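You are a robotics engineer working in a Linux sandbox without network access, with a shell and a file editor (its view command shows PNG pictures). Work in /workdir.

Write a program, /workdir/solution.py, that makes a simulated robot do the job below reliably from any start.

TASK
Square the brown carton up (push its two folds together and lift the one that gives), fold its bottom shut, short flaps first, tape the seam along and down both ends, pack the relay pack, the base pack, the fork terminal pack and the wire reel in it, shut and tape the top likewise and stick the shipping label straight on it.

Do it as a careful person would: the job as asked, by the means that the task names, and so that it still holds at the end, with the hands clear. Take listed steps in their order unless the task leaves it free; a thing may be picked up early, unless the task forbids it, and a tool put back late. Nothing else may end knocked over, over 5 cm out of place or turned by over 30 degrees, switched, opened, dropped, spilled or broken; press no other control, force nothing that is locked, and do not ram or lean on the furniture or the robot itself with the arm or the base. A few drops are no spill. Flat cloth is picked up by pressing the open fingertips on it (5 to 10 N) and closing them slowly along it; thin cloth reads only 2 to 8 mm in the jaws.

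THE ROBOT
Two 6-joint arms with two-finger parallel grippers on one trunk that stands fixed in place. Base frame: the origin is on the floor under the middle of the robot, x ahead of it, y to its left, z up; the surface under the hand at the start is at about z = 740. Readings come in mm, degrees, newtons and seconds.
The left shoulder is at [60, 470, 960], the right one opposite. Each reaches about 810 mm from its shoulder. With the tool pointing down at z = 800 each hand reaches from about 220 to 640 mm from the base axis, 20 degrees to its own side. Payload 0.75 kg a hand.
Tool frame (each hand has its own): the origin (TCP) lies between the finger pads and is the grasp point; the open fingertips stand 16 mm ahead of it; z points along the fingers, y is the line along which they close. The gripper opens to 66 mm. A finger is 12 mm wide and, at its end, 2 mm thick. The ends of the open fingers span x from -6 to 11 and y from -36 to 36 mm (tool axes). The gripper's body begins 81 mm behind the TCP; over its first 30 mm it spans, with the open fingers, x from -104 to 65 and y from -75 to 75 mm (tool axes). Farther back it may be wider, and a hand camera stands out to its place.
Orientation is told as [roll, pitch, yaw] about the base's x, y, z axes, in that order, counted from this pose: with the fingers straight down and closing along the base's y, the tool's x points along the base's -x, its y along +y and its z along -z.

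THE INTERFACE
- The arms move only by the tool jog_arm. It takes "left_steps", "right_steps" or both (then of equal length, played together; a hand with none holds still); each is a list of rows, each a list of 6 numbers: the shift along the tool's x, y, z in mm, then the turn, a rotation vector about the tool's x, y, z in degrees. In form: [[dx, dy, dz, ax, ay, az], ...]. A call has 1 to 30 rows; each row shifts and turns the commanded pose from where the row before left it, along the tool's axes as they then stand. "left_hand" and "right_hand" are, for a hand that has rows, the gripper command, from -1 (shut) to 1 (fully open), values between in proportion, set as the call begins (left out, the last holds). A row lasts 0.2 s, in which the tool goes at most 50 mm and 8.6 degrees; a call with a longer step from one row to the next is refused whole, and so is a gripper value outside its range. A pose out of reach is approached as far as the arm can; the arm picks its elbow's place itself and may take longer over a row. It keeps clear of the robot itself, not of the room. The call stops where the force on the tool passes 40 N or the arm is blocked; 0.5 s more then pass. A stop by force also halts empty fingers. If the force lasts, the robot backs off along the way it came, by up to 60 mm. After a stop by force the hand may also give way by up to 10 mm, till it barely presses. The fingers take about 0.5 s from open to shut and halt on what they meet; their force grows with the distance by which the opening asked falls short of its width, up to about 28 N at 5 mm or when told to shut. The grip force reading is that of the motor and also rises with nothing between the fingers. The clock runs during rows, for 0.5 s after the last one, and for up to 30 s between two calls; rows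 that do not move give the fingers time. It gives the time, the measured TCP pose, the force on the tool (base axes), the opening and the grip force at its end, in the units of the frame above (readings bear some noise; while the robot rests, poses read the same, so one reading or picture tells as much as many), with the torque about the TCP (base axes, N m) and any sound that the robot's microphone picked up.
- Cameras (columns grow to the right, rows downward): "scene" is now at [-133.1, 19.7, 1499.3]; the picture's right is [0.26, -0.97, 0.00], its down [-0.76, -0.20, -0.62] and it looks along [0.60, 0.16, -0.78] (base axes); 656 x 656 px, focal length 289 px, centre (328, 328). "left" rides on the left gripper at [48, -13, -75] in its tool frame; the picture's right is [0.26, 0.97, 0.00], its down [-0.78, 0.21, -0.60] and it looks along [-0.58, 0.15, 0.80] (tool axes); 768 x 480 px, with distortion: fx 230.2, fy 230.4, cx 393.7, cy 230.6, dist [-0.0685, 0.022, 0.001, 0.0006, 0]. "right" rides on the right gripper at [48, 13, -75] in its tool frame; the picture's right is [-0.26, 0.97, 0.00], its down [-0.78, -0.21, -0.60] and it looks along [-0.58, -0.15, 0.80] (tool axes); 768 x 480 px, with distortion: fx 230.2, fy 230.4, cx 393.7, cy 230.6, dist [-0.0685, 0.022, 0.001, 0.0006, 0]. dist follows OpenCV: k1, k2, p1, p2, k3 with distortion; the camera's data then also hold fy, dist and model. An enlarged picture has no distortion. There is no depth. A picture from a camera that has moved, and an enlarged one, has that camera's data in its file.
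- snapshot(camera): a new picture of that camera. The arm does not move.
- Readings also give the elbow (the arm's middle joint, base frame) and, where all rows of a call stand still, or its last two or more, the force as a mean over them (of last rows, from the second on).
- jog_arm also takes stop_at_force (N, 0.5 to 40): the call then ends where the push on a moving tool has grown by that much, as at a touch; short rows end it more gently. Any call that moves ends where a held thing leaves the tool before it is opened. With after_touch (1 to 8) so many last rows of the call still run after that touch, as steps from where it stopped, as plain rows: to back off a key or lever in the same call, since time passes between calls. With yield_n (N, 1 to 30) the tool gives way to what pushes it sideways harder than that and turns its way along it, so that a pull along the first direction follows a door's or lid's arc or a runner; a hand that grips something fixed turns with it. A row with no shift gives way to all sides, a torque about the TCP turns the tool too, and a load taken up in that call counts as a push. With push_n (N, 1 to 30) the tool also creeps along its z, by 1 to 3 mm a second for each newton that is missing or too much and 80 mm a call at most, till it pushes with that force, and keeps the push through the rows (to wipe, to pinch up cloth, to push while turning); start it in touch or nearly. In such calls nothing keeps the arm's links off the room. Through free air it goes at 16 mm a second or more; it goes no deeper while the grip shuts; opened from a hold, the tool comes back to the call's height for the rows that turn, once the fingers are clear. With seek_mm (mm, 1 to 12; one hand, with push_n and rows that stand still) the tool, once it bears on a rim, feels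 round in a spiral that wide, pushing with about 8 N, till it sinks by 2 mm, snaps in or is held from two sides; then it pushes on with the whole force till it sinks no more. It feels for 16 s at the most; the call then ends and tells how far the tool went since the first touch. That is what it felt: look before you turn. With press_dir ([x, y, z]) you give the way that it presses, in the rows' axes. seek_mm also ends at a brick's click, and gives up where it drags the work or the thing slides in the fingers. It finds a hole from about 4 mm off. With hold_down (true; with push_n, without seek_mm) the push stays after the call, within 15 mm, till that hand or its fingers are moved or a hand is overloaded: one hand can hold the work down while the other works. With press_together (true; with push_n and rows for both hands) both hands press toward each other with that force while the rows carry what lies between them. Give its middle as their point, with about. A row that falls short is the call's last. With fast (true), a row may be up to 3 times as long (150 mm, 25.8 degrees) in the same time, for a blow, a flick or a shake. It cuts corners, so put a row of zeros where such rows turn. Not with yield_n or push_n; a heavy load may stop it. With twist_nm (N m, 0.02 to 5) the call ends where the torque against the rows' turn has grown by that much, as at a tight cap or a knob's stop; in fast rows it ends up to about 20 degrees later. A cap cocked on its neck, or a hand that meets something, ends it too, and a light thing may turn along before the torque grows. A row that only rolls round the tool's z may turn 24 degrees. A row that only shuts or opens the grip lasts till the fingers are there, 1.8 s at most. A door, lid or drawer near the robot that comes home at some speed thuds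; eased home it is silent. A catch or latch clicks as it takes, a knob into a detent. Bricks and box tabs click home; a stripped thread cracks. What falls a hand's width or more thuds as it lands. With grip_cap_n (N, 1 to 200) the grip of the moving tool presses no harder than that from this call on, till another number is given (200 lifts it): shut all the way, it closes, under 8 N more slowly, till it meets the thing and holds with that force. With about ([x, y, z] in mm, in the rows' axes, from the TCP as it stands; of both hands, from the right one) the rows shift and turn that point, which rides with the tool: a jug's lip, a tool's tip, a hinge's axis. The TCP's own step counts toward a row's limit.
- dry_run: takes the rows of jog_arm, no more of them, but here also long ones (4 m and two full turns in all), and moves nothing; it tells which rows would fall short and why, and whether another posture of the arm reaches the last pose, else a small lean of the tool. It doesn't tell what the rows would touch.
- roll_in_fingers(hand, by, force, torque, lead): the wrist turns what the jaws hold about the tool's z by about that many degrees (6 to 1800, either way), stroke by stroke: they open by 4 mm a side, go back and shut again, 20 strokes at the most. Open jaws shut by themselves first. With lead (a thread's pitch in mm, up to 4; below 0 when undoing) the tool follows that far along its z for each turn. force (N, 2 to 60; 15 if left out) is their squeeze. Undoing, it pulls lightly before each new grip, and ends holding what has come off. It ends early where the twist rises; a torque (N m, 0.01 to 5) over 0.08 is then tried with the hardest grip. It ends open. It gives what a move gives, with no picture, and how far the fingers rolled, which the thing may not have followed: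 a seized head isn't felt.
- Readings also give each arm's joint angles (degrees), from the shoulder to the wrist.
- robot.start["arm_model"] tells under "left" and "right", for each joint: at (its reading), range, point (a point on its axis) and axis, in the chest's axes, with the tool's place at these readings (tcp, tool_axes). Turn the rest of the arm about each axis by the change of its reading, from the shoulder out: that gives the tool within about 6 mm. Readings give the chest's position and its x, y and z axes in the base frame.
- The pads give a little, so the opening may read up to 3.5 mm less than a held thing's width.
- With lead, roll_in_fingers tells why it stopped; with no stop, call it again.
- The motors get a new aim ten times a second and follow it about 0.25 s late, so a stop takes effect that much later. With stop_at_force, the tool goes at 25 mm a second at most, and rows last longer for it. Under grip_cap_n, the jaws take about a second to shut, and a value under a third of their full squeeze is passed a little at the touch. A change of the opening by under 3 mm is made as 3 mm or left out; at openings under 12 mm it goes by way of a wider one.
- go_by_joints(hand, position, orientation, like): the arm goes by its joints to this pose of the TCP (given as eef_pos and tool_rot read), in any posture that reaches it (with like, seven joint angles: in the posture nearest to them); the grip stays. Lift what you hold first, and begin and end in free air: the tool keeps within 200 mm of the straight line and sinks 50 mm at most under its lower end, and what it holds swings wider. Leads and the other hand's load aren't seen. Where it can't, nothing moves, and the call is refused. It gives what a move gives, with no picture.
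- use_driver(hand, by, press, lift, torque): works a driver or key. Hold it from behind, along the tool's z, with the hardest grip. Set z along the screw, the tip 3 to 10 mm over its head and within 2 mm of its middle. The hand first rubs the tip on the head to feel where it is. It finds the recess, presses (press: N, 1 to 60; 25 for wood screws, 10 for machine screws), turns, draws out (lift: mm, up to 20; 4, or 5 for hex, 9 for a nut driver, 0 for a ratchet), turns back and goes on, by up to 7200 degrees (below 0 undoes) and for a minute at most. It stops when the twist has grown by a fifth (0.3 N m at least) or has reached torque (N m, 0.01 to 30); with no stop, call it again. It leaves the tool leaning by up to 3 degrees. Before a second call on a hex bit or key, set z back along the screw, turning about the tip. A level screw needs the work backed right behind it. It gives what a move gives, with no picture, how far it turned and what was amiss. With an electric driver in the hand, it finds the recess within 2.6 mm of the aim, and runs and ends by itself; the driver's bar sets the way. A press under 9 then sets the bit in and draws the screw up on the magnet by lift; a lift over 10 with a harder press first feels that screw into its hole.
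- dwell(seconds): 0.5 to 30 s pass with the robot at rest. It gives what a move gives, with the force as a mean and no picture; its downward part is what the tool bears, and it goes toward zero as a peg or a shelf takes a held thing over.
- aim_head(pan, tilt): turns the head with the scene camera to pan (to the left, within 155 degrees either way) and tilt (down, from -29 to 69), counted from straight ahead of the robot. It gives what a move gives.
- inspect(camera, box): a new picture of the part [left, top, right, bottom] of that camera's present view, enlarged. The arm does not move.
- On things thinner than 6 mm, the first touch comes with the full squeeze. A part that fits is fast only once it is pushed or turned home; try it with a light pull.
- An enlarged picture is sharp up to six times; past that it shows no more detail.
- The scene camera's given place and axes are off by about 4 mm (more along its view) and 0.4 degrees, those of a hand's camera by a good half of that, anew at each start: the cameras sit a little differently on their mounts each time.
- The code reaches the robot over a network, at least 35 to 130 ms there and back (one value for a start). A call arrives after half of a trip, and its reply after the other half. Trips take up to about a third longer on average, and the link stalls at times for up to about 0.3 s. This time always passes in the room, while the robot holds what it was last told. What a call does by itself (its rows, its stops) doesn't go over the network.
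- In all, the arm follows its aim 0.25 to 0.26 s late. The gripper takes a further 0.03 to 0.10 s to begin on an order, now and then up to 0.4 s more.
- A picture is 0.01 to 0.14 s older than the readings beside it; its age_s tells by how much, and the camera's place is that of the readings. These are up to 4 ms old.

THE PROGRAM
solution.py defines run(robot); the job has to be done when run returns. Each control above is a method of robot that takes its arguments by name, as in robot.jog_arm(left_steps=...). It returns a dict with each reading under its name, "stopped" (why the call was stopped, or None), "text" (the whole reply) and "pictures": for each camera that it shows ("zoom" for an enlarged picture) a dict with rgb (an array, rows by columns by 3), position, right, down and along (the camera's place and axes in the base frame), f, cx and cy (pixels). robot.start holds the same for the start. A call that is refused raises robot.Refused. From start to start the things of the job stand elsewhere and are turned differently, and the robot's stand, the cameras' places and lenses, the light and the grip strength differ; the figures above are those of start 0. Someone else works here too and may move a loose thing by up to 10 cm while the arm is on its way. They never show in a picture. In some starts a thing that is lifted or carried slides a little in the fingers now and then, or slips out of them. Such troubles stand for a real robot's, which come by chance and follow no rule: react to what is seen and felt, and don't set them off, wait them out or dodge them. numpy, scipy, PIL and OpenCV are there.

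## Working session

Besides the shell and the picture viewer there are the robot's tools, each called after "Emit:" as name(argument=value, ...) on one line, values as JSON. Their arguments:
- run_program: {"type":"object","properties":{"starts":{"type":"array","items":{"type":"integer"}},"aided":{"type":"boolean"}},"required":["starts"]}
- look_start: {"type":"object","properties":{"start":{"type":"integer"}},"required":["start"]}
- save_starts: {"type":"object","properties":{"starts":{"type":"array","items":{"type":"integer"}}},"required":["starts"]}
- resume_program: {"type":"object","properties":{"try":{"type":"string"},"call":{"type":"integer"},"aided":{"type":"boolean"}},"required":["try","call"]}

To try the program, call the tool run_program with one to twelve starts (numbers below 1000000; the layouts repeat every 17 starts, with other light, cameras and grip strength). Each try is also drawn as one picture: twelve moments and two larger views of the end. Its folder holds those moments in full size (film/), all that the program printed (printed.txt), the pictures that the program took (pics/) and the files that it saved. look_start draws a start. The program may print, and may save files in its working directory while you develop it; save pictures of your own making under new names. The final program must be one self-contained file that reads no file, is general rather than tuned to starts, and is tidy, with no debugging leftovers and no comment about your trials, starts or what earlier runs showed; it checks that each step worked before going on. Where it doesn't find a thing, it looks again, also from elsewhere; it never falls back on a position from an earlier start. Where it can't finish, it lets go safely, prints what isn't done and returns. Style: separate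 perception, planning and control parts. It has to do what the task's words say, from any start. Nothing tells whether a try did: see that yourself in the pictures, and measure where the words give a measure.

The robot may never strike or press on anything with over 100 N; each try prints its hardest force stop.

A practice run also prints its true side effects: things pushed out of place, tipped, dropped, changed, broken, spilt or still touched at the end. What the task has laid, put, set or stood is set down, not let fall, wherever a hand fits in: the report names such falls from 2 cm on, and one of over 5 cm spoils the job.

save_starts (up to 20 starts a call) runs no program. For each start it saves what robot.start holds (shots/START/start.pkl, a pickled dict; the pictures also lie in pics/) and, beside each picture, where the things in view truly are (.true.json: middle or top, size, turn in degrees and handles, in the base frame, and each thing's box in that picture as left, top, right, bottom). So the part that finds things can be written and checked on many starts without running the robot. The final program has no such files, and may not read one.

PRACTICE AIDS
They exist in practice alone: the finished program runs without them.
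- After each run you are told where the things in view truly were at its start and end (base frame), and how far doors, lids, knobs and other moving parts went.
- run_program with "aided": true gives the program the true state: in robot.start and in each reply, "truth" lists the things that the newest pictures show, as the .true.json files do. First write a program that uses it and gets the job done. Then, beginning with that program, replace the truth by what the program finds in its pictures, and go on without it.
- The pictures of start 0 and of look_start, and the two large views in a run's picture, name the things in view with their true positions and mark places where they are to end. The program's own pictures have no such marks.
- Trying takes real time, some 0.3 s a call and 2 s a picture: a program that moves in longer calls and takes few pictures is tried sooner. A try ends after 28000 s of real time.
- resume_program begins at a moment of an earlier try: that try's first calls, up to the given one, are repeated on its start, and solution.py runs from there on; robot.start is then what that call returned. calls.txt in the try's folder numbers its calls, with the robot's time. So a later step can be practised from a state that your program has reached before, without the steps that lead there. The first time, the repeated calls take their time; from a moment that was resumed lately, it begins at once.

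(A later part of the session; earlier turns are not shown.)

```bash
cd /workdir; cp dev/sol_120.py solution.py; cat runs/124_start266/log.txt | grep -v " insp " | sed -E 's/ C\[([^]]*)\] y-?[0-9]+ t90/ C\1/; s/ (kw|lw|kt|ft|lt|rt)=-?[0-9]+//g; s/ jog_ / /; s/ o2[2-5] F/ F/; s/ q\[[^]]*\]//; s/ +/ /g' | cut -c1-175 | sed -n 14,140p
```

```text
290 t650 show_gun:2284 r[ 297 -283 375] F[ 4 2 -2] rol[ 51 -212 17] TRUE[ 57 -182 9] d1 lean-1/3 C 293 -180 866 fb=91 kb=90 lb=97
291 t652 show_gun:2284 r[ 294 -288 383] F[ 0 1 -3] rol[ -6 -187 24] TRUE[ 5 -158 18] d1 lean-9/-14 C 293 -180 866 fb=91 kb=90 lb=97
 fit tape gun in the hand [10.7 -0.4 -1.6 5.4 7.7 0.4] 0.67 0.85
293 t654 show_gun:2284 r[ 291 -290 390] F[-1 0 -5] rol[ -8 -187 23] TRUE[ -6 -181 26] d1 lean-2/-15 C 293 -180 866 fb=91 kb=90 lb=97
 fit tape gun in the hand [ 0.4 0.4 0.1 -0. 0. 0.1] 0.68 0.86
295 t656 run_tape:2298 r[ 291 -280 438] F[-2 -1 -7] rol[ -8 -187 70] TRUE[ -9 -181 73] d0 lean-2/0 C 293 -180 866 fb=91 kb=90 lb=97
296 t660 show_gun:2284 r[ 468 -132 422] F[-10 -5 -12] rol[120 1 54] TRUE[118 9 58] d0 lean-2/7 C 293 -180 866 fb=91 kb=90 lb=97
 fit tape gun in the hand [ 0.1 0.8 -0.8 -0.3 -0.1 -0.1] 0.74 0.92
298 t662 lay_strip:2308 r[ 488 -144 415] F[8 3 1] rol[141 0 47] TRUE[139 5 52] d-0 lean-2/0 C 293 -180 866 fb=91 kb=90 lb=97 rb=94
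299 t663 roll:2332 r[ 486 -144 391] F[14 6 2] rol[140 -1 23] TRUE[139 6 28] d0 lean-2/1 C 293 -180 866 fb=91 kb=90 lb=97 rb=94
300 t664 roll:2332 r[ 487 -145 356] F[15 6 1] rol[141 -2 -12] TRUE[140 4 -9] d0 lean-2/0 C 293 -180 866 fb=91 kb=90 lb=97 rb=94
301 t665 roll:2332 r[ 486 -145 326] F[1 0 0] rol[140 -1 -42] TRUE[142 5 -39] d1 lean-2/0 C 293 -180 866 fb=91 kb=90 lb=97 rb=94
302 t666 roll:2332 r[ 485 -145 322] F[-4 -1 -5] rol[139 -2 -46] TRUE[139 5 -42] d0 lean-2/1 C 293 -180 866 fb=91 kb=90 lb=97 rb=94
303 t668 roll:2333 r[ 485 -147 320] F[-8 -3 -7] rol[138 -6 -47] TRUE[139 1 -45] d1 lean-1/0 C 293 -180 866 fb=91 kb=90 lb=97 rb=94
304 t669 roll:2336 l[268 -95 186] o51 F[-6 8 13] r[ 472 -141 320] F[15 3 -3] rol[121 -4 -47] TRUE[131 2 -46] d3 lean-1/-0 C 293 -180 866 fb=91 kb=90 lb=97 rb=94
305 t670 roll:2336 l[269 -95 186] o52 F[-6 7 13] r[ 464 -137 320] F[16 3 -2] rol[108 -3 -47] TRUE[129 2 -47] d6 lean-0/0 C 293 -180 866 fb=91 kb=90 lb=97 rb=94
306 t671 roll:2336 l[268 -96 186] o52 F[-7 7 12] r[ 464 -137 320] F[ 5 0 -4] rol[108 -3 -46] TRUE[129 4 -47] d6 lean-1/0 C 293 -180 866 fb=91 kb=90 lb=97 rb=94
307 t672 roll:2338 r[ 453 -133 324] F[16 3 -2] rol[ 96 -2 -43] TRUE[130 2 -45] d10 lean-0/-0 C 293 -180 866 fb=91 kb=90 lb=97 rb=94 heard: rip
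308 t673 roll:2338 r[ 451 -133 338] F[ 5 -1 -10] rol[ 92 -1 -28] TRUE[128 -1 -31] d11 lean0/-0 C 293 -180 866 fb=91 kb=90 lb=97 rb=94
309 t674 roll:2338 r[ 451 -133 353] F[ 2 -1 -10] rol[ 92 -1 -13] TRUE[130 0 -16] d11 lean0/-0 C 293 -180 866 fb=91 kb=90 lb=97 rb=94
310 t675 roll:2338 r[ 451 -132 365] F[ 4 -2 -10] rol[92 -1 -1] TRUE[130 -1 -5] d11 lean1/-0 C 293 -180 866 fb=91 kb=90 lb=97 rb=94
311 t676 roll:2338 r[ 450 -132 365] F[ 5 0 -5] rol[91 -1 -1] TRUE[130 -1 -4] d11 lean1/-0 C 293 -180 866 fb=91 kb=90 lb=97 rb=94
312 t678 roll:2340 l[268 -96 186] o51 F[-4 6 12] r[ 467 -137 366] F[-10 -5 -9] rol[114 -1 -1] TRUE[130 -5 -3] d5 lean2/-0 C 293 -180 866 fb=91 kb=90 lb=97 rb=94
313 t679 roll:2340 l[267 -96 186] o50 F[-3 4 12] r[ 480 -142 370] F[-12 -4 -10] rol[133 -3 2] TRUE[134 -8 2] d1 lean2/-0 C 293 -180 866 fb=91 kb=90 lb=97 rb=94
314 t680 roll:2340 l[267 -96 186] o50 F[-2 4 13] r[ 479 -143 387] F[-13 -5 -11] rol[132 -3 19] TRUE[133 -9 18] d1 lean2/-0 C 293 -180 866 fb=91 kb=90 lb=97 rb=94
315 t681 roll:2340 l[267 -96 186] o50 F[-4 3 13] r[ 479 -143 403] F[-12 -6 -12] rol[132 -3 35] TRUE[133 -9 34] d1 lean2/-0 C 293 -180 866 fb=91 kb=90 lb=97 rb=94
316 t682 roll:2340 l[267 -96 186] o50 F[-3 4 12] r[ 479 -143 405] F[ 5 1 -2] rol[132 -3 37] TRUE[132 -9 36] d0 lean2/-0 C 293 -180 866 fb=91 kb=90 lb=97 rb=94
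317 t684 show_gun:2284 r[ 468 -133 420] F[-13 -6 -12] rol[121 -1 52] TRUE[123 -8 52] d1 lean2/7 C 293 -180 866 fb=91 kb=90 lb=97 rb=94
 fit tape gun in the hand [ 4.4 0.2 0.2 -1.1 -3.7 -0.3] 0.69 0.86
319 t690 lay_strip:2313 r[282 -72 349] F[ 0 -2 -3] rol[104 8 47] TRUE[106 4 50] d0 lean1/-1 C 293 -180 866 fb=91 kb=90 lb=97 rb=94
320 t692 roll:2332 r[282 -72 349] F[ 0 -1 -3] rol[104 8 47] TRUE[106 4 50] d0 lean1/-1 C 293 -180 866 fb=91 kb=90 lb=97 rb=94
321 t692 roll:2332 r[282 -72 349] F[ 1 -2 -3] rol[104 8 47] TRUE[106 4 50] d0 lean1/-1 C 293 -180 866 fb=91 kb=90 lb=97 rb=94
322 t694 roll:2333 r[281 -73 347] F[ 0 -1 -5] rol[100 5 41] TRUE[101 0 43] d0 lean1/-2 C 293 -180 866 fb=91 kb=90 lb=97 rb=94
323 t695 roll:2336 l[267 -96 185] o50 F[-1 3 14] r[278 -71 326] F[0 0 2] rol[93 6 16] TRUE[92 1 17] d-0 lean1/-3 C 293 -180 866 fb=91 kb=90 lb=97 rb=94
324 t696 roll:2336 l[267 -96 185] o50 F[-1 3 12] r[275 -69 316] F[0 0 5] rol[91 9 7] TRUE[96 2 14] d2 lean0/-3 C 293 -178 866 fb=91 kb=90 lb=97 rb=94 heard: snap, rip
325 t697 roll:2336 l[267 -96 186] o50 F[-1 3 11] r[275 -68 314] F[0 4 2] rol[90 10 5] TRUE[97 1 14] d3 lean0/-3 C 293 -178 866 fb=91 kb=90 lb=97 rb=94
326 t698 roll:2338 r[266 -68 309] F[ 0 -7 0] rol[80 5 -1] TRUE[92 -3 15] d5 lean1/-4 C 293 -178 866 fb=91 kb=90 lb=97 rb=94 heard: rip
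327 t699 roll:2338 r[253 -63 309] F[ 0 -7 1] rol[66 5 -1] TRUE[80 -2 16] d6 lean1/-4 C 293 -178 866 fb=91 kb=90 lb=97 rb=94
328 t700 roll:2338 r[243 -59 309] F[ 1 -8 -1] rol[56 7 -1] TRUE[69 -2 15] d6 lean1/-4 C 293 -178 866 fb=91 kb=90 lb=97 rb=94 heard: rip
329 t702 roll:2338 r[243 -58 309] F[0 3 0] rol[55 7 -1] TRUE[69 -2 16] d6 lean1/-4 C 293 -178 866 fb=91 kb=90 lb=97 rb=94
330 t706 lay_strip:2320 l[329 -48 186] o50 F[-1 0 9] C 293 -178 866 fb=90 kb=90 lb=95 rb=94
331 t707 roll:2336 l[329 -48 186] o50 F[0 1 9] r[241 -58 308] F[0 1 5] rol[55 9 -1] TRUE[68 -2 16] d6 lean0/-4 C 294 -177 866 fb=90 kb=90 lb=95 rb=94
332 t708 roll:2336 l[329 -48 187] o50 F[0 0 9] r[240 -57 307] F[0 5 1] rol[54 9 -3] TRUE[67 -3 16] d6 lean1/-4 C 294 -177 866 fb=90 kb=90 lb=94 rb=94
333 t709 roll:2338 r[228 -55 303] F[ 1 -7 0] rol[41 8 -6] TRUE[56 -6 15] d7 lean1/-5 C 294 -177 866 fb=90 kb=90 lb=94 rb=94
334 t710 roll:2338 r[210 -51 301] F[ 2 -7 0] rol[23 6 -8] TRUE[ 38 -11 14] d7 lean1/-6 C 294 -177 866 fb=90 kb=90 lb=94 rb=94
335 t711 roll:2338 r[193 -46 301] F[ 3 -7 0] rol[ 5 5 -9] TRUE[ 22 -16 15] d8 lean2/-7 C 293 -177 866 fb=90 kb=90 lb=94 rb=94
336 t712 roll:2338 r[177 -42 300] F[ 2 -6 0] rol[-11 4 -9] TRUE[ 6 -16 15] d8 lean2/-7 C 293 -177 866 fb=90 kb=90 lb=94 rb=94
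337 t713 roll:2338 r[160 -36 300] F[ 3 -7 0] rol[-29 5 -9] TRUE[-12 -15 15] d8 lean2/-7 C 293 -177 866 fb=90 kb=90 lb=94 rb=94
338 t714 roll:2338 r[144 -32 300] F[ 3 -8 0] rol[-46 4 -9] TRUE[-29 -16 16] d9 lean2/-7 C 293 -177 866 fb=90 kb=90 lb=94 rb=94 heard: snap
339 t716 roll:2338 r[127 -27 299] F[ 3 -7 0] rol[-63 4 -10] TRUE[-45 -17 16] d9 lean2/-7 C 293 -177 866 fb=90 kb=90 lb=94 rb=94
340 t717 roll:2338 r[110 -22 300] F[ 4 -7 0] rol[-82 4 -9] TRUE[-64 -18 16] d8 lean2/-8 C 293 -177 866 fb=90 kb=90 lb=94 rb=94
341 t718 roll:2338 r[ 94 -18 299] F[ 4 -8 -1] rol[-98 3 -9] TRUE[-80 -18 16] d8 lean2/-7 C 293 -177 866 fb=90 kb=90 lb=94 rb=94
342 t719 roll:2338 r[ 79 -15 300] F[ 5 -8 -1] rol[-113 2 -9] TRUE[-95 -20 17] d9 lean2/-7 C 293 -177 866 fb=90 kb=90 lb=94 rb=94
343 t720 roll:2338 r[ 78 -14 299] F[ 2 -2 -2] rol[-114 2 -9] TRUE[-96 -19 17] d9 lean2/-7 C 293 -177 866 fb=90 kb=90 lb=94 rb=94
344 t722 roll:2332 r[ 47 -8 298] F[ 5 -8 -5] rol[-131 0 6] TRUE[-139 -25 1] d-2 lean2/-8 C 295 -178 866 fb=90 kb=90 lb=94 rb=93
345 t723 roll:2332 r[ 30 -3 290] F[0 1 0] rol[-140 3 13] TRUE[-146 -22 9] d-1 lean1/-8 C 295 -178 866 fb=90 kb=90 lb=94 rb=93
346 t724 roll:2332 r[ 29 -3 267] F[0 1 0] rol[-141 2 -11] TRUE[-147 -22 -16] d-2 lean1/-8 C 295 -178 866 fb=90 kb=90 lb=94 rb=93
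347 t725 roll:2332 r[ 29 -3 267] F[ 0 1 -4] rol[-141 3 -11] TRUE[-147 -22 -16] d-2 lean1/-8 C 295 -178 866 fb=90 kb=90 lb=94 rb=93
348 t726 roll:2333 r[ 29 -3 265] F[ 0 2 -3] rol[-141 1 -14] TRUE[-148 -23 -20] d-2 lean2/-7 C 295 -178 866 fb=90 kb=90 lb=94 rb=93
349 t728 roll:2336 l[314 -53 186] o50 F[ 2 -2 10] r[ 50 -8 264] F[-8 11 -5] rol[-118 0 -11] TRUE[-125 -26 -17] d-2 lean2/-9 C 295 -178 866 fb=90 kb=90 lb=94 rb=93
350 t729 roll:2336 l[312 -53 186] o50 F[ 3 -4 11] r[ 50 -8 265] F[-3 1 -4] rol[-117 0 -10] TRUE[-127 -26 -18] d-3 lean2/-9 C 295 -178 866 fb=90 kb=90 lb=94 rb=93
351 t730 roll:2338 r[ 58 -11 261] F[-4 2 1] rol[-108 0 -13] TRUE[-126 -25 -22] d-3 lean2/-12 C 303 -180 866 fb=90 kb=90 lb=94 rb=93
352 t731 roll:2338 r[ 58 -11 245] F[-5 1 1] rol[-108 -1 -29] TRUE[-127 -27 -40] d-4 lean2/-12 C 303 -180 866 fb=90 kb=90 lb=94 rb=93
353 t732 roll:2338 r[ 58 -11 239] F[-4 1 1] rol[-108 0 -34] TRUE[-126 -27 -44] d-3 lean2/-12 C 303 -180 866 fb=90 kb=90 lb=94 rb=93
354 t733 roll:2338 r[ 58 -11 239] F[-3 0 -4] rol[-108 0 -35] TRUE[-125 -27 -44] d-3 lean2/-12 C 303 -180 866 fb=90 kb=90 lb=94 rb=93
355 t734 roll:2340 l[321 -50 186] o50 F[ 0 0 11] r[ 43 -6 242] F[ 5 -8 -2] rol[-125 1 -34] TRUE[-137 7 -45] d-4 lean0/-3 C 303 -180 866 fb=90 kb=90 lb=94 rb=93
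356 t735 roll:2340 l[325 -49 186] o50 F[-2 2 10] r[ 34 -3 254] F[ 1 1 -11] rol[-135 1 -24] TRUE[-146 9 -35] d-4 lean-0/-2 C 303 -180 866 fb=90 kb=90 lb=94 rb=93
357 t736 roll:2340 l[325 -49 186] o50 F[-2 1 10] r[ 35 -4 271] F[ 0 0 -9] rol[-135 1 -7] TRUE[-147 8 -19] d-4 lean0/-2 C 303 -180 866 fb=90 kb=90 lb=94 rb=93
358 t738 roll:2340 l[325 -49 186] o50 F[-2 2 10] r[ 34 -4 287] F[ 0 0 -10] rol[-135 2 9] TRUE[-147 8 -3] d-4 lean0/-2 C 303 -180 866 fb=90 kb=90 lb=94 rb=93
359 t739 roll:2340 l[325 -49 186] o50 F[-2 1 10] r[ 35 -4 305] F[ 0 0 -10] rol[-134 1 28] TRUE[-146 8 16] d-4 lean0/-2 C 303 -180 866 fb=90 kb=90 lb=94 rb=93
360 t740 roll:2340 l[326 -49 187] o50 F[-1 1 10] r[ 35 -4 323] F[ 0 0 -10] rol[-134 2 45] TRUE[-146 9 34] d-4 lean0/-1 C 303 -180 866 fb=90 kb=90 lb=94 rb=93
361 t741 roll:2340 l[326 -49 187] o50 F[-1 1 11] r[ 35 -4 329] F[ 0 0 -10] rol[-135 2 51] TRUE[-146 8 40] d-4 lean0/-2 C 303 -180 866 fb=90 kb=90 lb=94 rb=93
362 t742 roll:2340 l[326 -49 187] o50 F[-1 2 10] r[ 35 -4 329] F[-1 1 -4] rol[-135 1 51] TRUE[-147 9 39] d-4 lean0/-1 C 303 -180 866 fb=90 kb=90 lb=94 rb=93
363 t744 lay_strip:2323 l[325 -51 257] o50 F[ 0 0 -1] C 303 -180 866 fb=90 kb=90 lb=94 rb=93
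366 t752 lay_strip:2325 r[220 -59 376] F[ 0 2 -4] rol[38 2 70] TRUE[23 3 59] d-4 lean0/-1 C 303 -180 866 fb=90 kb=90 lb=94 rb=93
367 t755 run_tape:2300 r[ 185 -277 381] F[3 3 0] rol[ 14 -95 75] TRUE[ 8 -130 63] d2 lean-32/-3 C 303 -180 866 fb=90 kb=90 lb=94 rb=93 right hand out of reach, approached as f
368 t756 run_tape:2300 r[ 183 -279 380] F[ 1 0 -3] rol[ 13 -99 73] TRUE[ 10 -139 53] d2 lean-31/-5 C 303 -180 866 fb=90 kb=90 lb=94 rb=93 right hand out of reach, approached a
REFUSED go_by_joints run_tape:2300 it found no way there; nothing moved
372 t762 tape:2244 r[ 291 -279 445] F[-1 -1 -8] rol[ -10 -185 77] TRUE[ -23 -228 78] d1 lean12/-4 C 303 -180 866 fb=90 kb=90 lb=94 rb=93
373 t768 tape:2244 r[ 451 -589 214] F[-9 4 -7] rol[ 425 -389 -67] TRUE[ 355 -422 -126] d-2 lean33/54 C 303 -180 866
374 t770 tape:2244 r[ 473 -625 201] F[ 0 0 -5] rol[ 453 -402 -77] TRUE[ 386 -450 -137] d-3 lean33/49 C 303 -180 866
375 t772 tape:2244 r[ 477 -627 127] F[-1 0 -1] rol[ 460 -404 -148] TRUE[ 437 -431 -156] d-3 lean55/33 C 303 -180 866
376 t776 tape:2244 r[ 478 -628 20] F[ 0 0 -2] rol[ 461 -405 -257] TRUE[ 466 -408 -166] d4 lean78/9 C 303 -180 866
377 t777 tape:2244 r[ 477 -628 17] F[0 0 5] C 303 -180 866
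378 t779 tape:2244 r[ 477 -629 17] o56 F[0 0 3] C 303 -180 866
379 t781 tape:2244 r[ 465 -628 56] o56 F[-4 1 0] C 303 -180 866
380 t783 tape:2245 r[ 465 -627 152] o56 F[-2 0 -2] C 303 -180 866
== checkpoint 382 8
 fit carton [ 326.6 -101.1 -14.8 88.6 90. 84.3 90. 83.7] 0.83 0.99
 fit carton [ 326.6 -101.1 -14.8 88.6 90. 84.5 90. 84. ] 0.83 0.99
386 t792 fold_long_flaps:2218 l[283 -60 253] o50 F[ 0 0 -1] C 303 -180 866 fb=90 kb=90 lb=94 rb=93
387 t796 fold_long_flaps:2220 l[276 -99 186] o50 F[ 0 0 11] C 303 -180 866 fb=91 kb=90 lb=95 rb=93
388 t797 fold_long_flaps:2221 r[ 337 -509 361] o56 F[2 0 1] C 303 -180 866 fb=91 kb=90 lb=95 rb=93
 fit carton [ 326.5 -101.2 -14.8 88.6 90. 84.5 90. 84.2] 0.65 0.99
 fit tape gun [ 527.8 -600. 13.7] 0.89 0.93
392 t802 take_gun:2254 r[ 486 -626 73] o56 F[-2 0 0] C 303 -180 866 fb=91 kb=90 lb=95
 fit tape gun [ 528. -599.9 13.7] 0.84 0.93
394 t806 take_gun:2259 r[ 487 -626 6] o56 F[2 0 0] C 303 -180 866 fb=91 kb=90 lb=95
395 t807 take_gun:2259 r[ 487 -626 2] o56 F[ 2 -2 -1] C 303 -180 866 fb=91 kb=90 lb=95
396 t809 take_gun:2259 r[ 487 -626 0] o56 F[-2 1 2] C 303 -180 866 fb=91 kb=90 lb=95
397 t810 take_gun:2259 r[ 488 -627 0] o56 F[-3 0 10] C 303 -180 866 fb=91 kb=90 lb=95
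398 t812 take_gun:2260 r[ 486 -627 12] o56 F[ 0 0 -1] C 303 -180 866 fb=91 kb=90 lb=95
399 t815 take_gun:2262 r[ 486 -627 12] F[0 0 0] C 303 -180 866 fb=91 kb=90 lb=95
400 t819 take_gun:2264 r[ 492 -627 112] o0 F[ 4 -1 0] rol[ 460 -417 -130] TRUE[ 463 -442 -154] d3 lean85/3 C 303 -180 866 fb=90 kb=90 lb=95 stopped in row 12 (right hand): the
SETBACK something slipped from the fingers
401 t820 back_off:1965 l[ 276 -100 187] o66 F[0 1 0] C 303 -180 866 fb=90 kb=90 lb=95
402 t823 back_off:1965 l[282 -77 305] o66 F[-1 3 -2] C 303 -180 866 fb=90 kb=90 lb=95
405 t829 back_off:1965 r[ 488 -628 110] o20 F[0 0 2] C 303 -180 866
406 t832 back_off:1965 r[ 484 -629 274] o20 F[-3 0 -2] C 303 -180 866
```

```bash
cd /workdir
cat > dev/tr.py <<'E'
"""table of tape runs: seen stray, give, and true-minus-read lateral place of the roller"""
import sys,re,glob,numpy as np
rows=[]
for f in sorted(sum((glob.glob(f'/workdir/runs/{p}_*/log.txt') for p in sys.argv[1:]),[])):
    runs=[]
    for l in open(f):
        if 'take_gun' in l and (not runs or runs[-1]['r']): runs.append(dict(r=[],fits=[]))
        m=re.search(r'fit tape gun in the hand \[([^]]*)\]',l)
        if m and runs: runs[-1]['fits'].append((len(runs[-1]['r']),[float(x) for x in m[1].split()]))
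        m=re.search(r' (roll):(\d+).* r\[[^]]*\] o(\d+).*rol\[([^]]*)\].*TRUE\[([^]]*)\] d(\S+) lean(\S+)',l)
        if m:
            e,t=[list(map(int,x.split())) for x in m.group(4,5)];h=''.join(w[0] for w in re.findall('rip|snap|thud',l));R=runs[-1]['r']
            if R and R[-1][0]==m[2]: h=R.pop()[4]+h
            R.append((m[2],e,t,float(m[6]),h,int(m[3]),'kt=-' in l or 'fb=' in l))
    for r in runs:
        if not r['r']: continue
        L=sorted({int(x[0]) for x in r['r']})[-3:];q=[x for x in r['r'] if int(x[0]) in L]
        fit=[v for n,v in r['fits'] if n>0]
        if len(q)<10 or not fit: continue
        v=fit[0];stray=-(v[2]-np.radians(v[4])*191.5+np.radians(v[3])*-50.5)
        D=[x[2][1]-x[1][1] for x in q]
        rows.append((f[14:26],stray,q[0][1][0],q[1][1][0],q[1][3],q[1][5],*D,*[x[2][1] for x in q],''.join(x[4] for x in q[:3]),q[3][4]+q[4][4],q[6][4],''.join(x[4] for x in q[7:])))
for r in rows: print(r[0],f'stray{r[1]:5.1f} x{r[2]:4d}{r[3]:4d} d{r[4]:3.0f} o{r[5]} D',*[f'{x:3d}' for x in r[6:15]],'| y',*[f'{r[16+k]:3d}' for k in (1,4,6,7,8)],*r[26:],sep=' ')
import pickle;pickle.dump(rows,open('/workdir/dev/tr.pkl','wb'))
E
python3 dev/tr.py 118 119 120 123 | sort -k6,6n -t' ' | awk '{print}' | cut -c1-140 | sort -t'y' -k2,2n
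```

```text
119_start205 stray-11.4 x 105  92 d 11 o25 D   0  -4  -8 -13  -9 -11  -6   3  -1 | y  -6  -3  -4   1  -1 r srr rrrrr rr
123_start268 stray-10.8 x 113 100 d  9 o24 D   5   0  -4  -8 -12 -12 -20 -22 -20 | y  -1  -5 -14 -22 -20 rr rr rs 
123_start266 stray -9.4 x 107  90 d 12 o25 D   7   1  -3  -2  -1  -4  -6   8   2 | y  -2   3  -6   7   2 r srr rs rr
123_start273 stray -8.9 x 105  86 d 12 o25 D   3  -2  -3  -6  -5  -8 -12  -3  -5 | y  -1  -4 -12  -3  -4 r srr rs rr
123_start273 stray -8.4 x 103  85 d 13 o25 D   1  -2  -5  -4  -4  -5  -3  -6  -5 | y   2  -1  -3  -3  -4 rr rr rrrrr rr
123_start264 stray -8.2 x 110  98 d  9 o24 D   2   0  -2  -5  -2  -1  -5  -4  -5 | y   0   5  -1  -2  -2 rr rr rrrrr rr
123_start263 stray -7.7 x 112  97 d  9 o24 D   5   2  -1  -4   0  -2   1   5   4 | y   0   4   2   3   3 rr rr rrrrr rr
120_start249 stray -7.4 x 112  99 d 10 o24 D   2   0  -3  -4  -2  -1  -6  -7  -6 | y  -4   1  -4  -9  -5 rr rr rrr 
123_start266 stray -7.2 x 108  93 d 11 o24 D   5   4   1   0   1   0  -2   0  -2 | y  -1  -1  -6  -5  -5 rr rr rrrrr r
120_start247 stray -6.8 x 119 113 d  5 o23 D   7   3   0   0   0  -4  -3  -1  -4 | y  -4   3  -1  -2  -4 rr rr rrrrr rr
123_start264 stray -6.2 x 110  98 d  9 o25 D   0   0  -3  -5  -1  -2  -6  -6  -4 | y  -5   1  -5  -9  -6 r srr rrrrr 
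118_start205 stray -5.5 x 105  91 d 11 o24 D   4   0  -3  -3  -1  -5   0   3 -10 | y  -3   1   2   6  -2 rr rr rrrrr r
120_start229 stray -5.4 x 112 101 d  7 o23 D   6   4   0  -2   1  -2   2   3   4 | y   0   3   1   2   4 rr rr rrrrr rr
118_start213 stray -5.1 x 113 100 d  7 o24 D   5   3   0  -1   0   0  -2  -4  -5 | y   2   3  -1  -6  -5 rr rr rrrr rr
119_start205 stray -4.7 x 108  92 d 10 o24 D   2   1  -1   0   1  -2   2   1  -2 | y   0   0  -1   1  -1 rr rr rrrrr rr
123_start269 stray -4.3 x 110  98 d  9 o24 D   5   3   4   0  -1  -1  -2  -3  -4 | y   4   0  -3  -2  -3 rr rr rrrrr rr
118_start220 stray -4.2 x 112 102 d  8 o23 D   4   5   0   0  -1   0   4   7   4 | y   2   3   7   6   6 rr rr rrrrr rrr
120_start246 stray -4.2 x 114 104 d  7 o23 D   5   5   2   1   0  -1   2   5   4 | y   1  -1   1   2   4 rr rr rrrrr rr
123_start266 stray -4.2 x 105  87 d 13 o25 D   4   2   1   0   1  -1  -9  -3 -10 | y   5   9  -3   2   3 rr rr rrr r
118_start206 stray -4.1 x 110  95 d 10 o25 D   6   1   0  -1   2   1   0  -1  -2 | y  -1   3   1   0   0 rr rr rrrrr rr
120_start241 stray -4.1 x 105  89 d 12 o25 D   5   3   2  -2  -4  -3  -8 -10 -10 | y   0  -5 -10 -12 -11 rr rr rrs 
118_start205 stray -4.0 x 106  90 d 11 o24 D   3   2   2   2   5   4   7  12   9 | y   0   7   8  12  12 rrrr rr rrrrr rr
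118_start219 stray -3.6 x 111 100 d  8 o24 D   4   5   3   1   3   3   0  -2  -5 | y   2   4   0  -3  -3 rr rr rrrrr rr
119_start237 stray -3.6 x 107  92 d 11 o25 D   3   1   1   0   1   0   5   0  -2 | y   0   2   4  -2  -1 rr rr rrrrr rr
120_start243 stray -3.6 x 111  98 d  9 o24 D   3   3   1   3   4   2   8   5   5 | y   0   2   4   3   2 rr rr rrrrr rr
120_start241 stray -3.5 x 109  95 d 11 o25 D   1  -1  -1  -4  -3  -3  -7 -11 -13 | y  -3  -6 -12 -15 -14 rr rr s 
119_start231 stray -3.4 x 111  99 d 10 o24 D   2   0   1  -1   2  -1   2   4   4 | y  -3   0   0   1   2 rr rr rrrrr rr
123_start265 stray -3.4 x 117 107 d  6 o23 D   5   2   4   3   5   3   3   7   7 | y   0   5   5   7   5 rr rr rrrrr rr
120_start249 stray -3.1 x 113 102 d  9 o24 D   3   3   0   2   3   2   8   4   2 | y   0   2   7   0  -1 rr rr rrrrr rr
123_start266 stray -3.1 x 108  92 d 12 o25 D   2   0   0   1   4  -2 -14 -25 -30 | y   5   5 -15 -24 -26 rr rr rs 
123_start266 stray -3.0 x 104  89 d 13 o25 D   6   2   1   0   4  -8 -14  -8 -15 | y  11  11  -8  -3  -2 rr rr rs rrr
123_start266 stray -3.0 x 104  90 d 12 o25 D   6   5   1   1   3   4   0   3  -6 | y   3   1  -2  -1  -1 rr rr rrrrr r
118_start217 stray -2.8 x 108  93 d 11 o24 D   3   1   3  -2   0  -2   1   3   5 | y  -1   2   1   3   5 rr rr rrrrr rr
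123_start266 stray -2.8 x 104  87 d 12 o25 D   5   4   3   4   4   0  -4   7  -9 | y   1   5  -7   6  -2 rr rr rr r
119_start231 stray -2.7 x 109 100 d  9 o24 D   4   5   3   2   8   3   6   3  -2 | y   0   6   7   2   0 rr rr rrrrr rr
118_start218 stray -2.6 x 108  95 d 10 o24 D   3   3   1   1   0   1   0   3  -4 | y   0   1   1   5   2 rr rr rrrrr r
119_start229 stray -2.6 x 113 101 d  8 o24 D   4   2   1   4   6   5   6   6   3 | y  -1   6   3   4   2 rr rr rrrrr rr
123_start264 stray -2.6 x 108  96 d 10 o25 D   4   1   5  -2   0  -2  -7  -5  -9 | y  -1  -1  -9 -11  -9 rsrsrr rr rrrrr r
119_start230 stray -2.5 x 115 108 d  7 o23 D   7   5   7   1   3   1  -1  -3  -6 | y   1   1  -2  -4  -6 rr rr rrrrr rr
120_start229 stray -2.5 x 112 102 d  7 o24 D   2   4   2   2   5   3   6   8   3 | y   0   5   5   8   4 rr rr rrrrr rr
123_start266 stray -2.5 x 107  91 d 12 o25 D   5   2   3   2   7   5   2  -1  -8 | y  -4  -2  -8  -8  -9 r srr rs r
119_start230 stray -2.3 x 118 112 d  5 o23 D   8   6   5   2   4   3   0  -3  -2 | y   2   2  -2  -6  -6 rr rr rrrrr rr
118_start214 stray -2.2 x 106  93 d 10 o24 D   2   1   2   0   4   3   1  -8  -8 | y  -1   4   1  -5  -5 rr rr rrrrr rrsr
123_start266 stray -1.8 x 105  91 d 12 o25 D   7   5   4   1   4   5  -3   1  -9 | y   6   4  -5   2   0 rr rr rrrr sr
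123_start269 stray -1.8 x 109  94 d 11 o24 D   2   0   0   0   1   3   3   1  -1 | y   1  -3  -1  -1   0 rr rr rrrrr rr
120_start242 stray -1.5 x 116 103 d  7 o23 D   3   5   2   0   3  -1   1   4   2 | y   5   0  -1   1   3 rr rr rrrrr rr
118_start215 stray -1.1 x 115 105 d  8 o23 D   6   3   2   4   3   2   2  -1  -1 | y   0   4   4   1   0 rr rr rrrrr rr
120_start245 stray -1.1 x 110 103 d  8 o24 D   5   5   4   0   2   1   2   2  -6 | y   0   0  -1  -2  -2 rr rr rrrrr r
120_start242 stray -1.0 x 117 108 d  7 o23 D   3   1   2  -1   1  -1   1  -2  -1 | y   0   0   0  -5  -3 rr rrr rrrrr rr
119_start234 stray -0.7 x 117 109 d  6 o23 D   8  10   8   2   5   1   2  -1   0 | y   8   4   2   0   1 rr rr rrrrr rr
120_start244 stray -0.7 x 111  98 d  9 o24 D   3   3   2   2   3   2   5   7   8 | y  -3   0   2   5   7 rr rr rrrrr rr
118_start206 stray -0.6 x 107  95 d 10 o25 D   7   5   5   3   6   3   1   0   0 | y   2   4  -2  -1   2 rr rr rrrrr rr
118_start216 stray -0.5 x 117 108 d  8 o23 D   6   5   4   2   5   1  -2  -2  -8 | y   4   5   1  -2  -5 rrr rrr rrrrr rr
118_start218 stray -0.5 x 109  90 d  9 o24 D   2   1   4   2   4   5   7   3   5 | y   7   3   9   3   5 rr rr rrrrr rr
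120_start249 stray -0.5 x 111 101 d  8 o24 D   4   3   2   3   6   4   5   5  -2 | y   1   2   2   1   2 rr rr rrrrr r
119_start228 stray -0.4 x 117 109 d  6 o23 D   4   2   2   1   1   0   0   0   0 | y  -2  -2  -1  -2  -1 rr rr rrrrr rr
119_start235 stray -0.4 x 114 104 d  7 o23 D   4   5   3   5   7   6   7   6   4 | y  -2   5   4   2   2 rr rr rrrrr rr
120_start241 stray -0.4 x 106  89 d 12 o25 D   4   1   4   0   1   1  -8  -5  -8 | y  -2  -3 -13 -10 -10 rr rr rs 
119_start236 stray -0.3 x 111  99 d  8 o24 D   4   3   4   2   6   4   8   8   6 | y   1   4   6   4   4 rr rr rrrr rr
119_start220 stray -0.2 x 114 105 d  7 o23 D   5   3   4   2   3   3   5   3   3 | y  -3  -1   2   0   1 rr rr rrrrr rr
120_start243 stray -0.2 x 113  93 d  8 o23 D   5   3   1   4   8   4  10  13  12 | y   8   4   7  10  11 rr rr rrrrr rr
123_start268 stray -0.2 x 114 103 d  7 o23 D   4   4   3   0   0  -3   0   9   8 | y   6   0   0   8   7 rr rr rrrr rr
119_start205 stray -0.1 x 106  92 d 10 o25 D   2  -2   3  -1   3   0   4   3   3 | y  -5  -2   2   2   4 rr rr rrrrr rr
118_start227 stray  0.0 x 112 103 d  8 o24 D   3   4   5   3   5   2   8   8   9 | y   0   4   9   8  11 rr rr rrrrr rrr
123_start267 stray -0.0 x 115 105 d  7 o23 D   5   6   6   0   3   2   7   5   5 | y   4   1   4   1   3 rr rr rrrrr rr
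123_start270 stray -0.0 x 116 109 d  5 o22 D   4   5   7   2   5   5   6   5   5 | y   0   2   3   0   0 rr rr rrrrr rr
118_start227 stray  0.1 x 114 104 d  8 o24 D   3   3   2   1   3   0   0   1   2 | y  -1   3   1   1   2 rr rr rrrrr rr
123_start272 stray  0.1 x 120 114 d  5 o22 D   7   6   6   3   3   4   3  -3  -1 | y   4   0   3  -4  -3 rrr rr rrrrr rr
118_start217 stray  0.2 x 109  96 d 10 o24 D   5   1   4   2   4   4   8   6   9 | y  -1   5  10   7  11 rr rr rrrrr rr
120_start247 stray  0.3 x 116 109 d  6 o23 D   7   6   9   3   5   2   1   2  -1 | y   2   1  -1   1   0 rr rr rrrrr rr
120_start248 stray  0.4 x 114 103 d  8 o23 D   4   5   6   4   4   4   5   5   1 | y   0   2   3   3   1 rr rr rrrrr rr
118_start213 stray  0.7 x 110  99 d  8 o24 D   3   2   5   3   3   1  -3  -1  -2 | y  -1   2  -2  -1   1 rsrsrr rr rrrrr r
120_start241 stray  0.8 x 106  89 d 12 o25 D   4   1   5   2   3   2   0  -3  -8 | y   4   2   0  -1  -3 rr rr rrrrr rrsr
123_start263 stray  0.8 x 112  98 d  8 o24 D   5   7   5   0   2   0   3   3   5 | y   4   1   1   5   4 rr rr rrrrr rr
123_start271 stray  0.8 x 114 105 d  7 o23 D   4   4   5   3   4   4   7   2   3 | y   2   1   4  -1   1 rr rr rrrrr rr
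120_start241 stray  0.9 x 108  94 d  9 o24 D   7   5   5   2   3   3   0   1   0 | y   4  -2  -3  -1  -2 rr rr rrrrr rr
123_start273 stray  1.0 x 103  89 d 11 o25 D   0   0   3   1   4   3   4   5   2 | y   0  -2  -1   4   2 rrr rr rrrrr rr
119_start235 stray  1.1 x 113 103 d  8 o23 D   5   5   4   2   4   3  10  10  11 | y  -1   0   7   7   9 rr rr rrrrr rr
120_start246 stray  1.1 x 116 106 d  6 o23 D   3   3   5   4   2   3   3   5   5 | y  -1  -1  -1   3   3 rr rr rrrrr rr
118_start219 stray  1.2 x 110 100 d  8 o24 D   6   4   7   4   7   6   4   7   7 | y   3   6   3   7  10 rr rr rrrrr rr
120_start244 stray  1.5 x 113 102 d  7 o24 D   3   5   6   7   7   3   3  -4  -7 | y  -1   3   1  -7  -7 rr rr rrrrr rr
119_start228 stray  1.6 x 115 107 d  6 o23 D   4   5   5   4   4   3   4   2  -4 | y   1   1   0  -1  -2 rr rr rrrrr r
123_start274 stray  1.6 x 116 108 d  7 o23 D   7   6   9   7   7   7   5   5   5 | y   3   2   3   1   2 rr rr rrrrr rr
120_start240 stray  1.7 x 116 107 d  7 o23 D   8   9   8   5   6   5   7   4   3 | y   4   4   5   0   2 rr rr rrrrr rr
120_start250 stray  1.9 x 116 109 d  6 o23 D   4   5   5   3   3   1   1   3   1 | y  -1  -3  -1   3   4 rr rr rrrrr rr
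123_start270 stray  1.9 x 115 108 d  6 o23 D   5   5   6   2   6   4   5   8   8 | y   0   2   3   6   9 rr rr rrrrr rr
119_start236 stray  2.3 x 109  98 d  8 o24 D   6   2   4   2   4   3   8   9   9 | y  -1   1   7   7   8 rr rr rrrrr rr
123_start265 stray  2.3 x 117 110 d  6 o23 D   2   3   6   4   5   4   5   5   4 | y  -3   0   3   3   3 rsrr rr rrrrr rr
119_start233 stray  2.4 x 115 108 d  7 o23 D   6   5   6   5   5   4   2   2  -2 | y   2   1  -1   1   0 rr rr rrrrr rr
119_start233 stray  2.4 x 119 113 d  6 o23 D   4   4   6   3   6   5   2  -1  -1 | y   0   2  -2  -6  -5 rr rr rrrrr rr
120_start248 stray  2.5 x 115 106 d  7 o23 D   4   6   6   4   4   4   4   0   2 | y   0   0   1  -1   1 rr rrr rrrrr rr
120_start250 stray  2.7 x 116 107 d  7 o23 D   7   9   9   4   3   2  -2   0  -2 | y   3  -1  -5  -1  -3 rr rr rrrrr rr
119_start232 stray  2.8 x 114 106 d  7 o23 D   3   3   5   4   6   3   1   4   1 | y  -2   0  -9  -3  -1 rr rr rrrrr r
123_start274 stray  2.8 x 116 108 d  7 o23 D   8   9   9   5   6   6   4   6   5 | y   2   3   3   3   3 rr rr rrrrr rr
119_start220 stray  2.9 x 114 105 d  7 o23 D   3   5   4   4   6   1   7   5  -1 | y   1  -1   3   3   4 rr rr rrrrr r
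123_start271 stray  2.9 x 114 105 d  7 o23 D   3   5   5   3   5   4   5   6   4 | y   1   2   3   5   8 rr rr rrrrr rr
119_start232 stray  3.1 x 114 106 d  7 o23 D   6   6   7   7   7   6   5   2   4 | y   2   2  -1   1   1 rr rr rrrrr rr
123_start267 stray  3.1 x 114 104 d  7 o23 D   3   4   5   3   5   2   5   5   4 | y   2  -2  -1   4   5 rr rr rrrrr rr
119_start234 stray  3.2 x 117 110 d  6 o23 D   4   5   7   5   2   2   2   1  -2 | y   0  -1   0   0  -1 rr rr rrrrr rr
118_start215 stray  3.8 x 115 105 d  8 o23 D   3   6   8   7   9   5   8   6   6 | y   4   5   6   6  10 rr rr rrrrr rr
119_start237 stray  3.8 x 106  90 d 11 o25 D   5   3   6   6   6   5   6   5   3 | y   0   0   1   4   5 rr rr rrrrr rr
120_start245 stray  3.8 x 114 104 d  8 o23 D   5   6   7   3   5   4   3   4   4 | y   3  -1  -2   0   1 rr rr rrrrr rr
118_start216 stray  4.1 x 113 106 d  7 o23 D   2   4   4   2   1   1   1   0  -1 | y   1  -3   0   0  -1 rr rr rrrrr rr
120_start240 stray  4.2 x 116 108 d  7 o23 D   9  10  11   9  10   6   5   6   6 | y   6   3  -1   3   4 rr rr rrrrr rr
123_start272 stray  4.8 x 115 106 d  7 o23 D   5   8  10   5   6   4   3   6   5 | y   3   0  -2   3   4 rr rr rrrr rr
118_start220 stray  4.9 x 113 103 d  7 o23 D   5   4   7   9  13  14  15  19  13 | y   1   9  16  21  21 rsrr rr rrrrr 
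123_start268 stray  4.9 x 115 105 d  8 o23 D   3   6   7   3   5   5   7   6   5 | y   2   0   2   5   5 rr rr rrrrr rr
118_start214 stray  7.3 x 109  95 d 10 o24 D   4   4   9   7   8   7   6   6   7 | y   0   1   2   5   7 rr rr rrrrr rr
```

```bash
cd /workdir; ls; ls src dev | head -120; cmp solution.py dev/sol_120.py && echo same; wc -l dev/sol.py
```

```text
dev
pics
runs
shots
solution.py
src
start0
v
dev:
__pycache__
build.py
cal.py
cf.py
col.py
cs.py
d.py
ed.py
ends.py
fake.py
fit0.py
fit1.py
g.py
g1.py
g2.py
gh.py
gl.py
gv.py
h.py
harness_solution.py
hq.py
k.py
l.sh
lib.py
lint.py
m.py
rg.py
rl.py
sf.py
sol.py
sol_120.py
staged.pkl
t.py
t.sh
t1.py
t2.py
t_mouth.py
tails.py
tc.py
tcar.py
tf.py
tp.py
tq.py
tr.pkl
tr.py
ts.py
x.py

src:
10_geometry.py
20_models.py
30_perception.py
35_finding.py
40_planning.py
42_room.py
44_carton.py
46_tape.py
47_packing.py
48_places.py
50_control.py
55_eyes.py
60_job.py
90_run.py
same
2440 dev/sol.py
```

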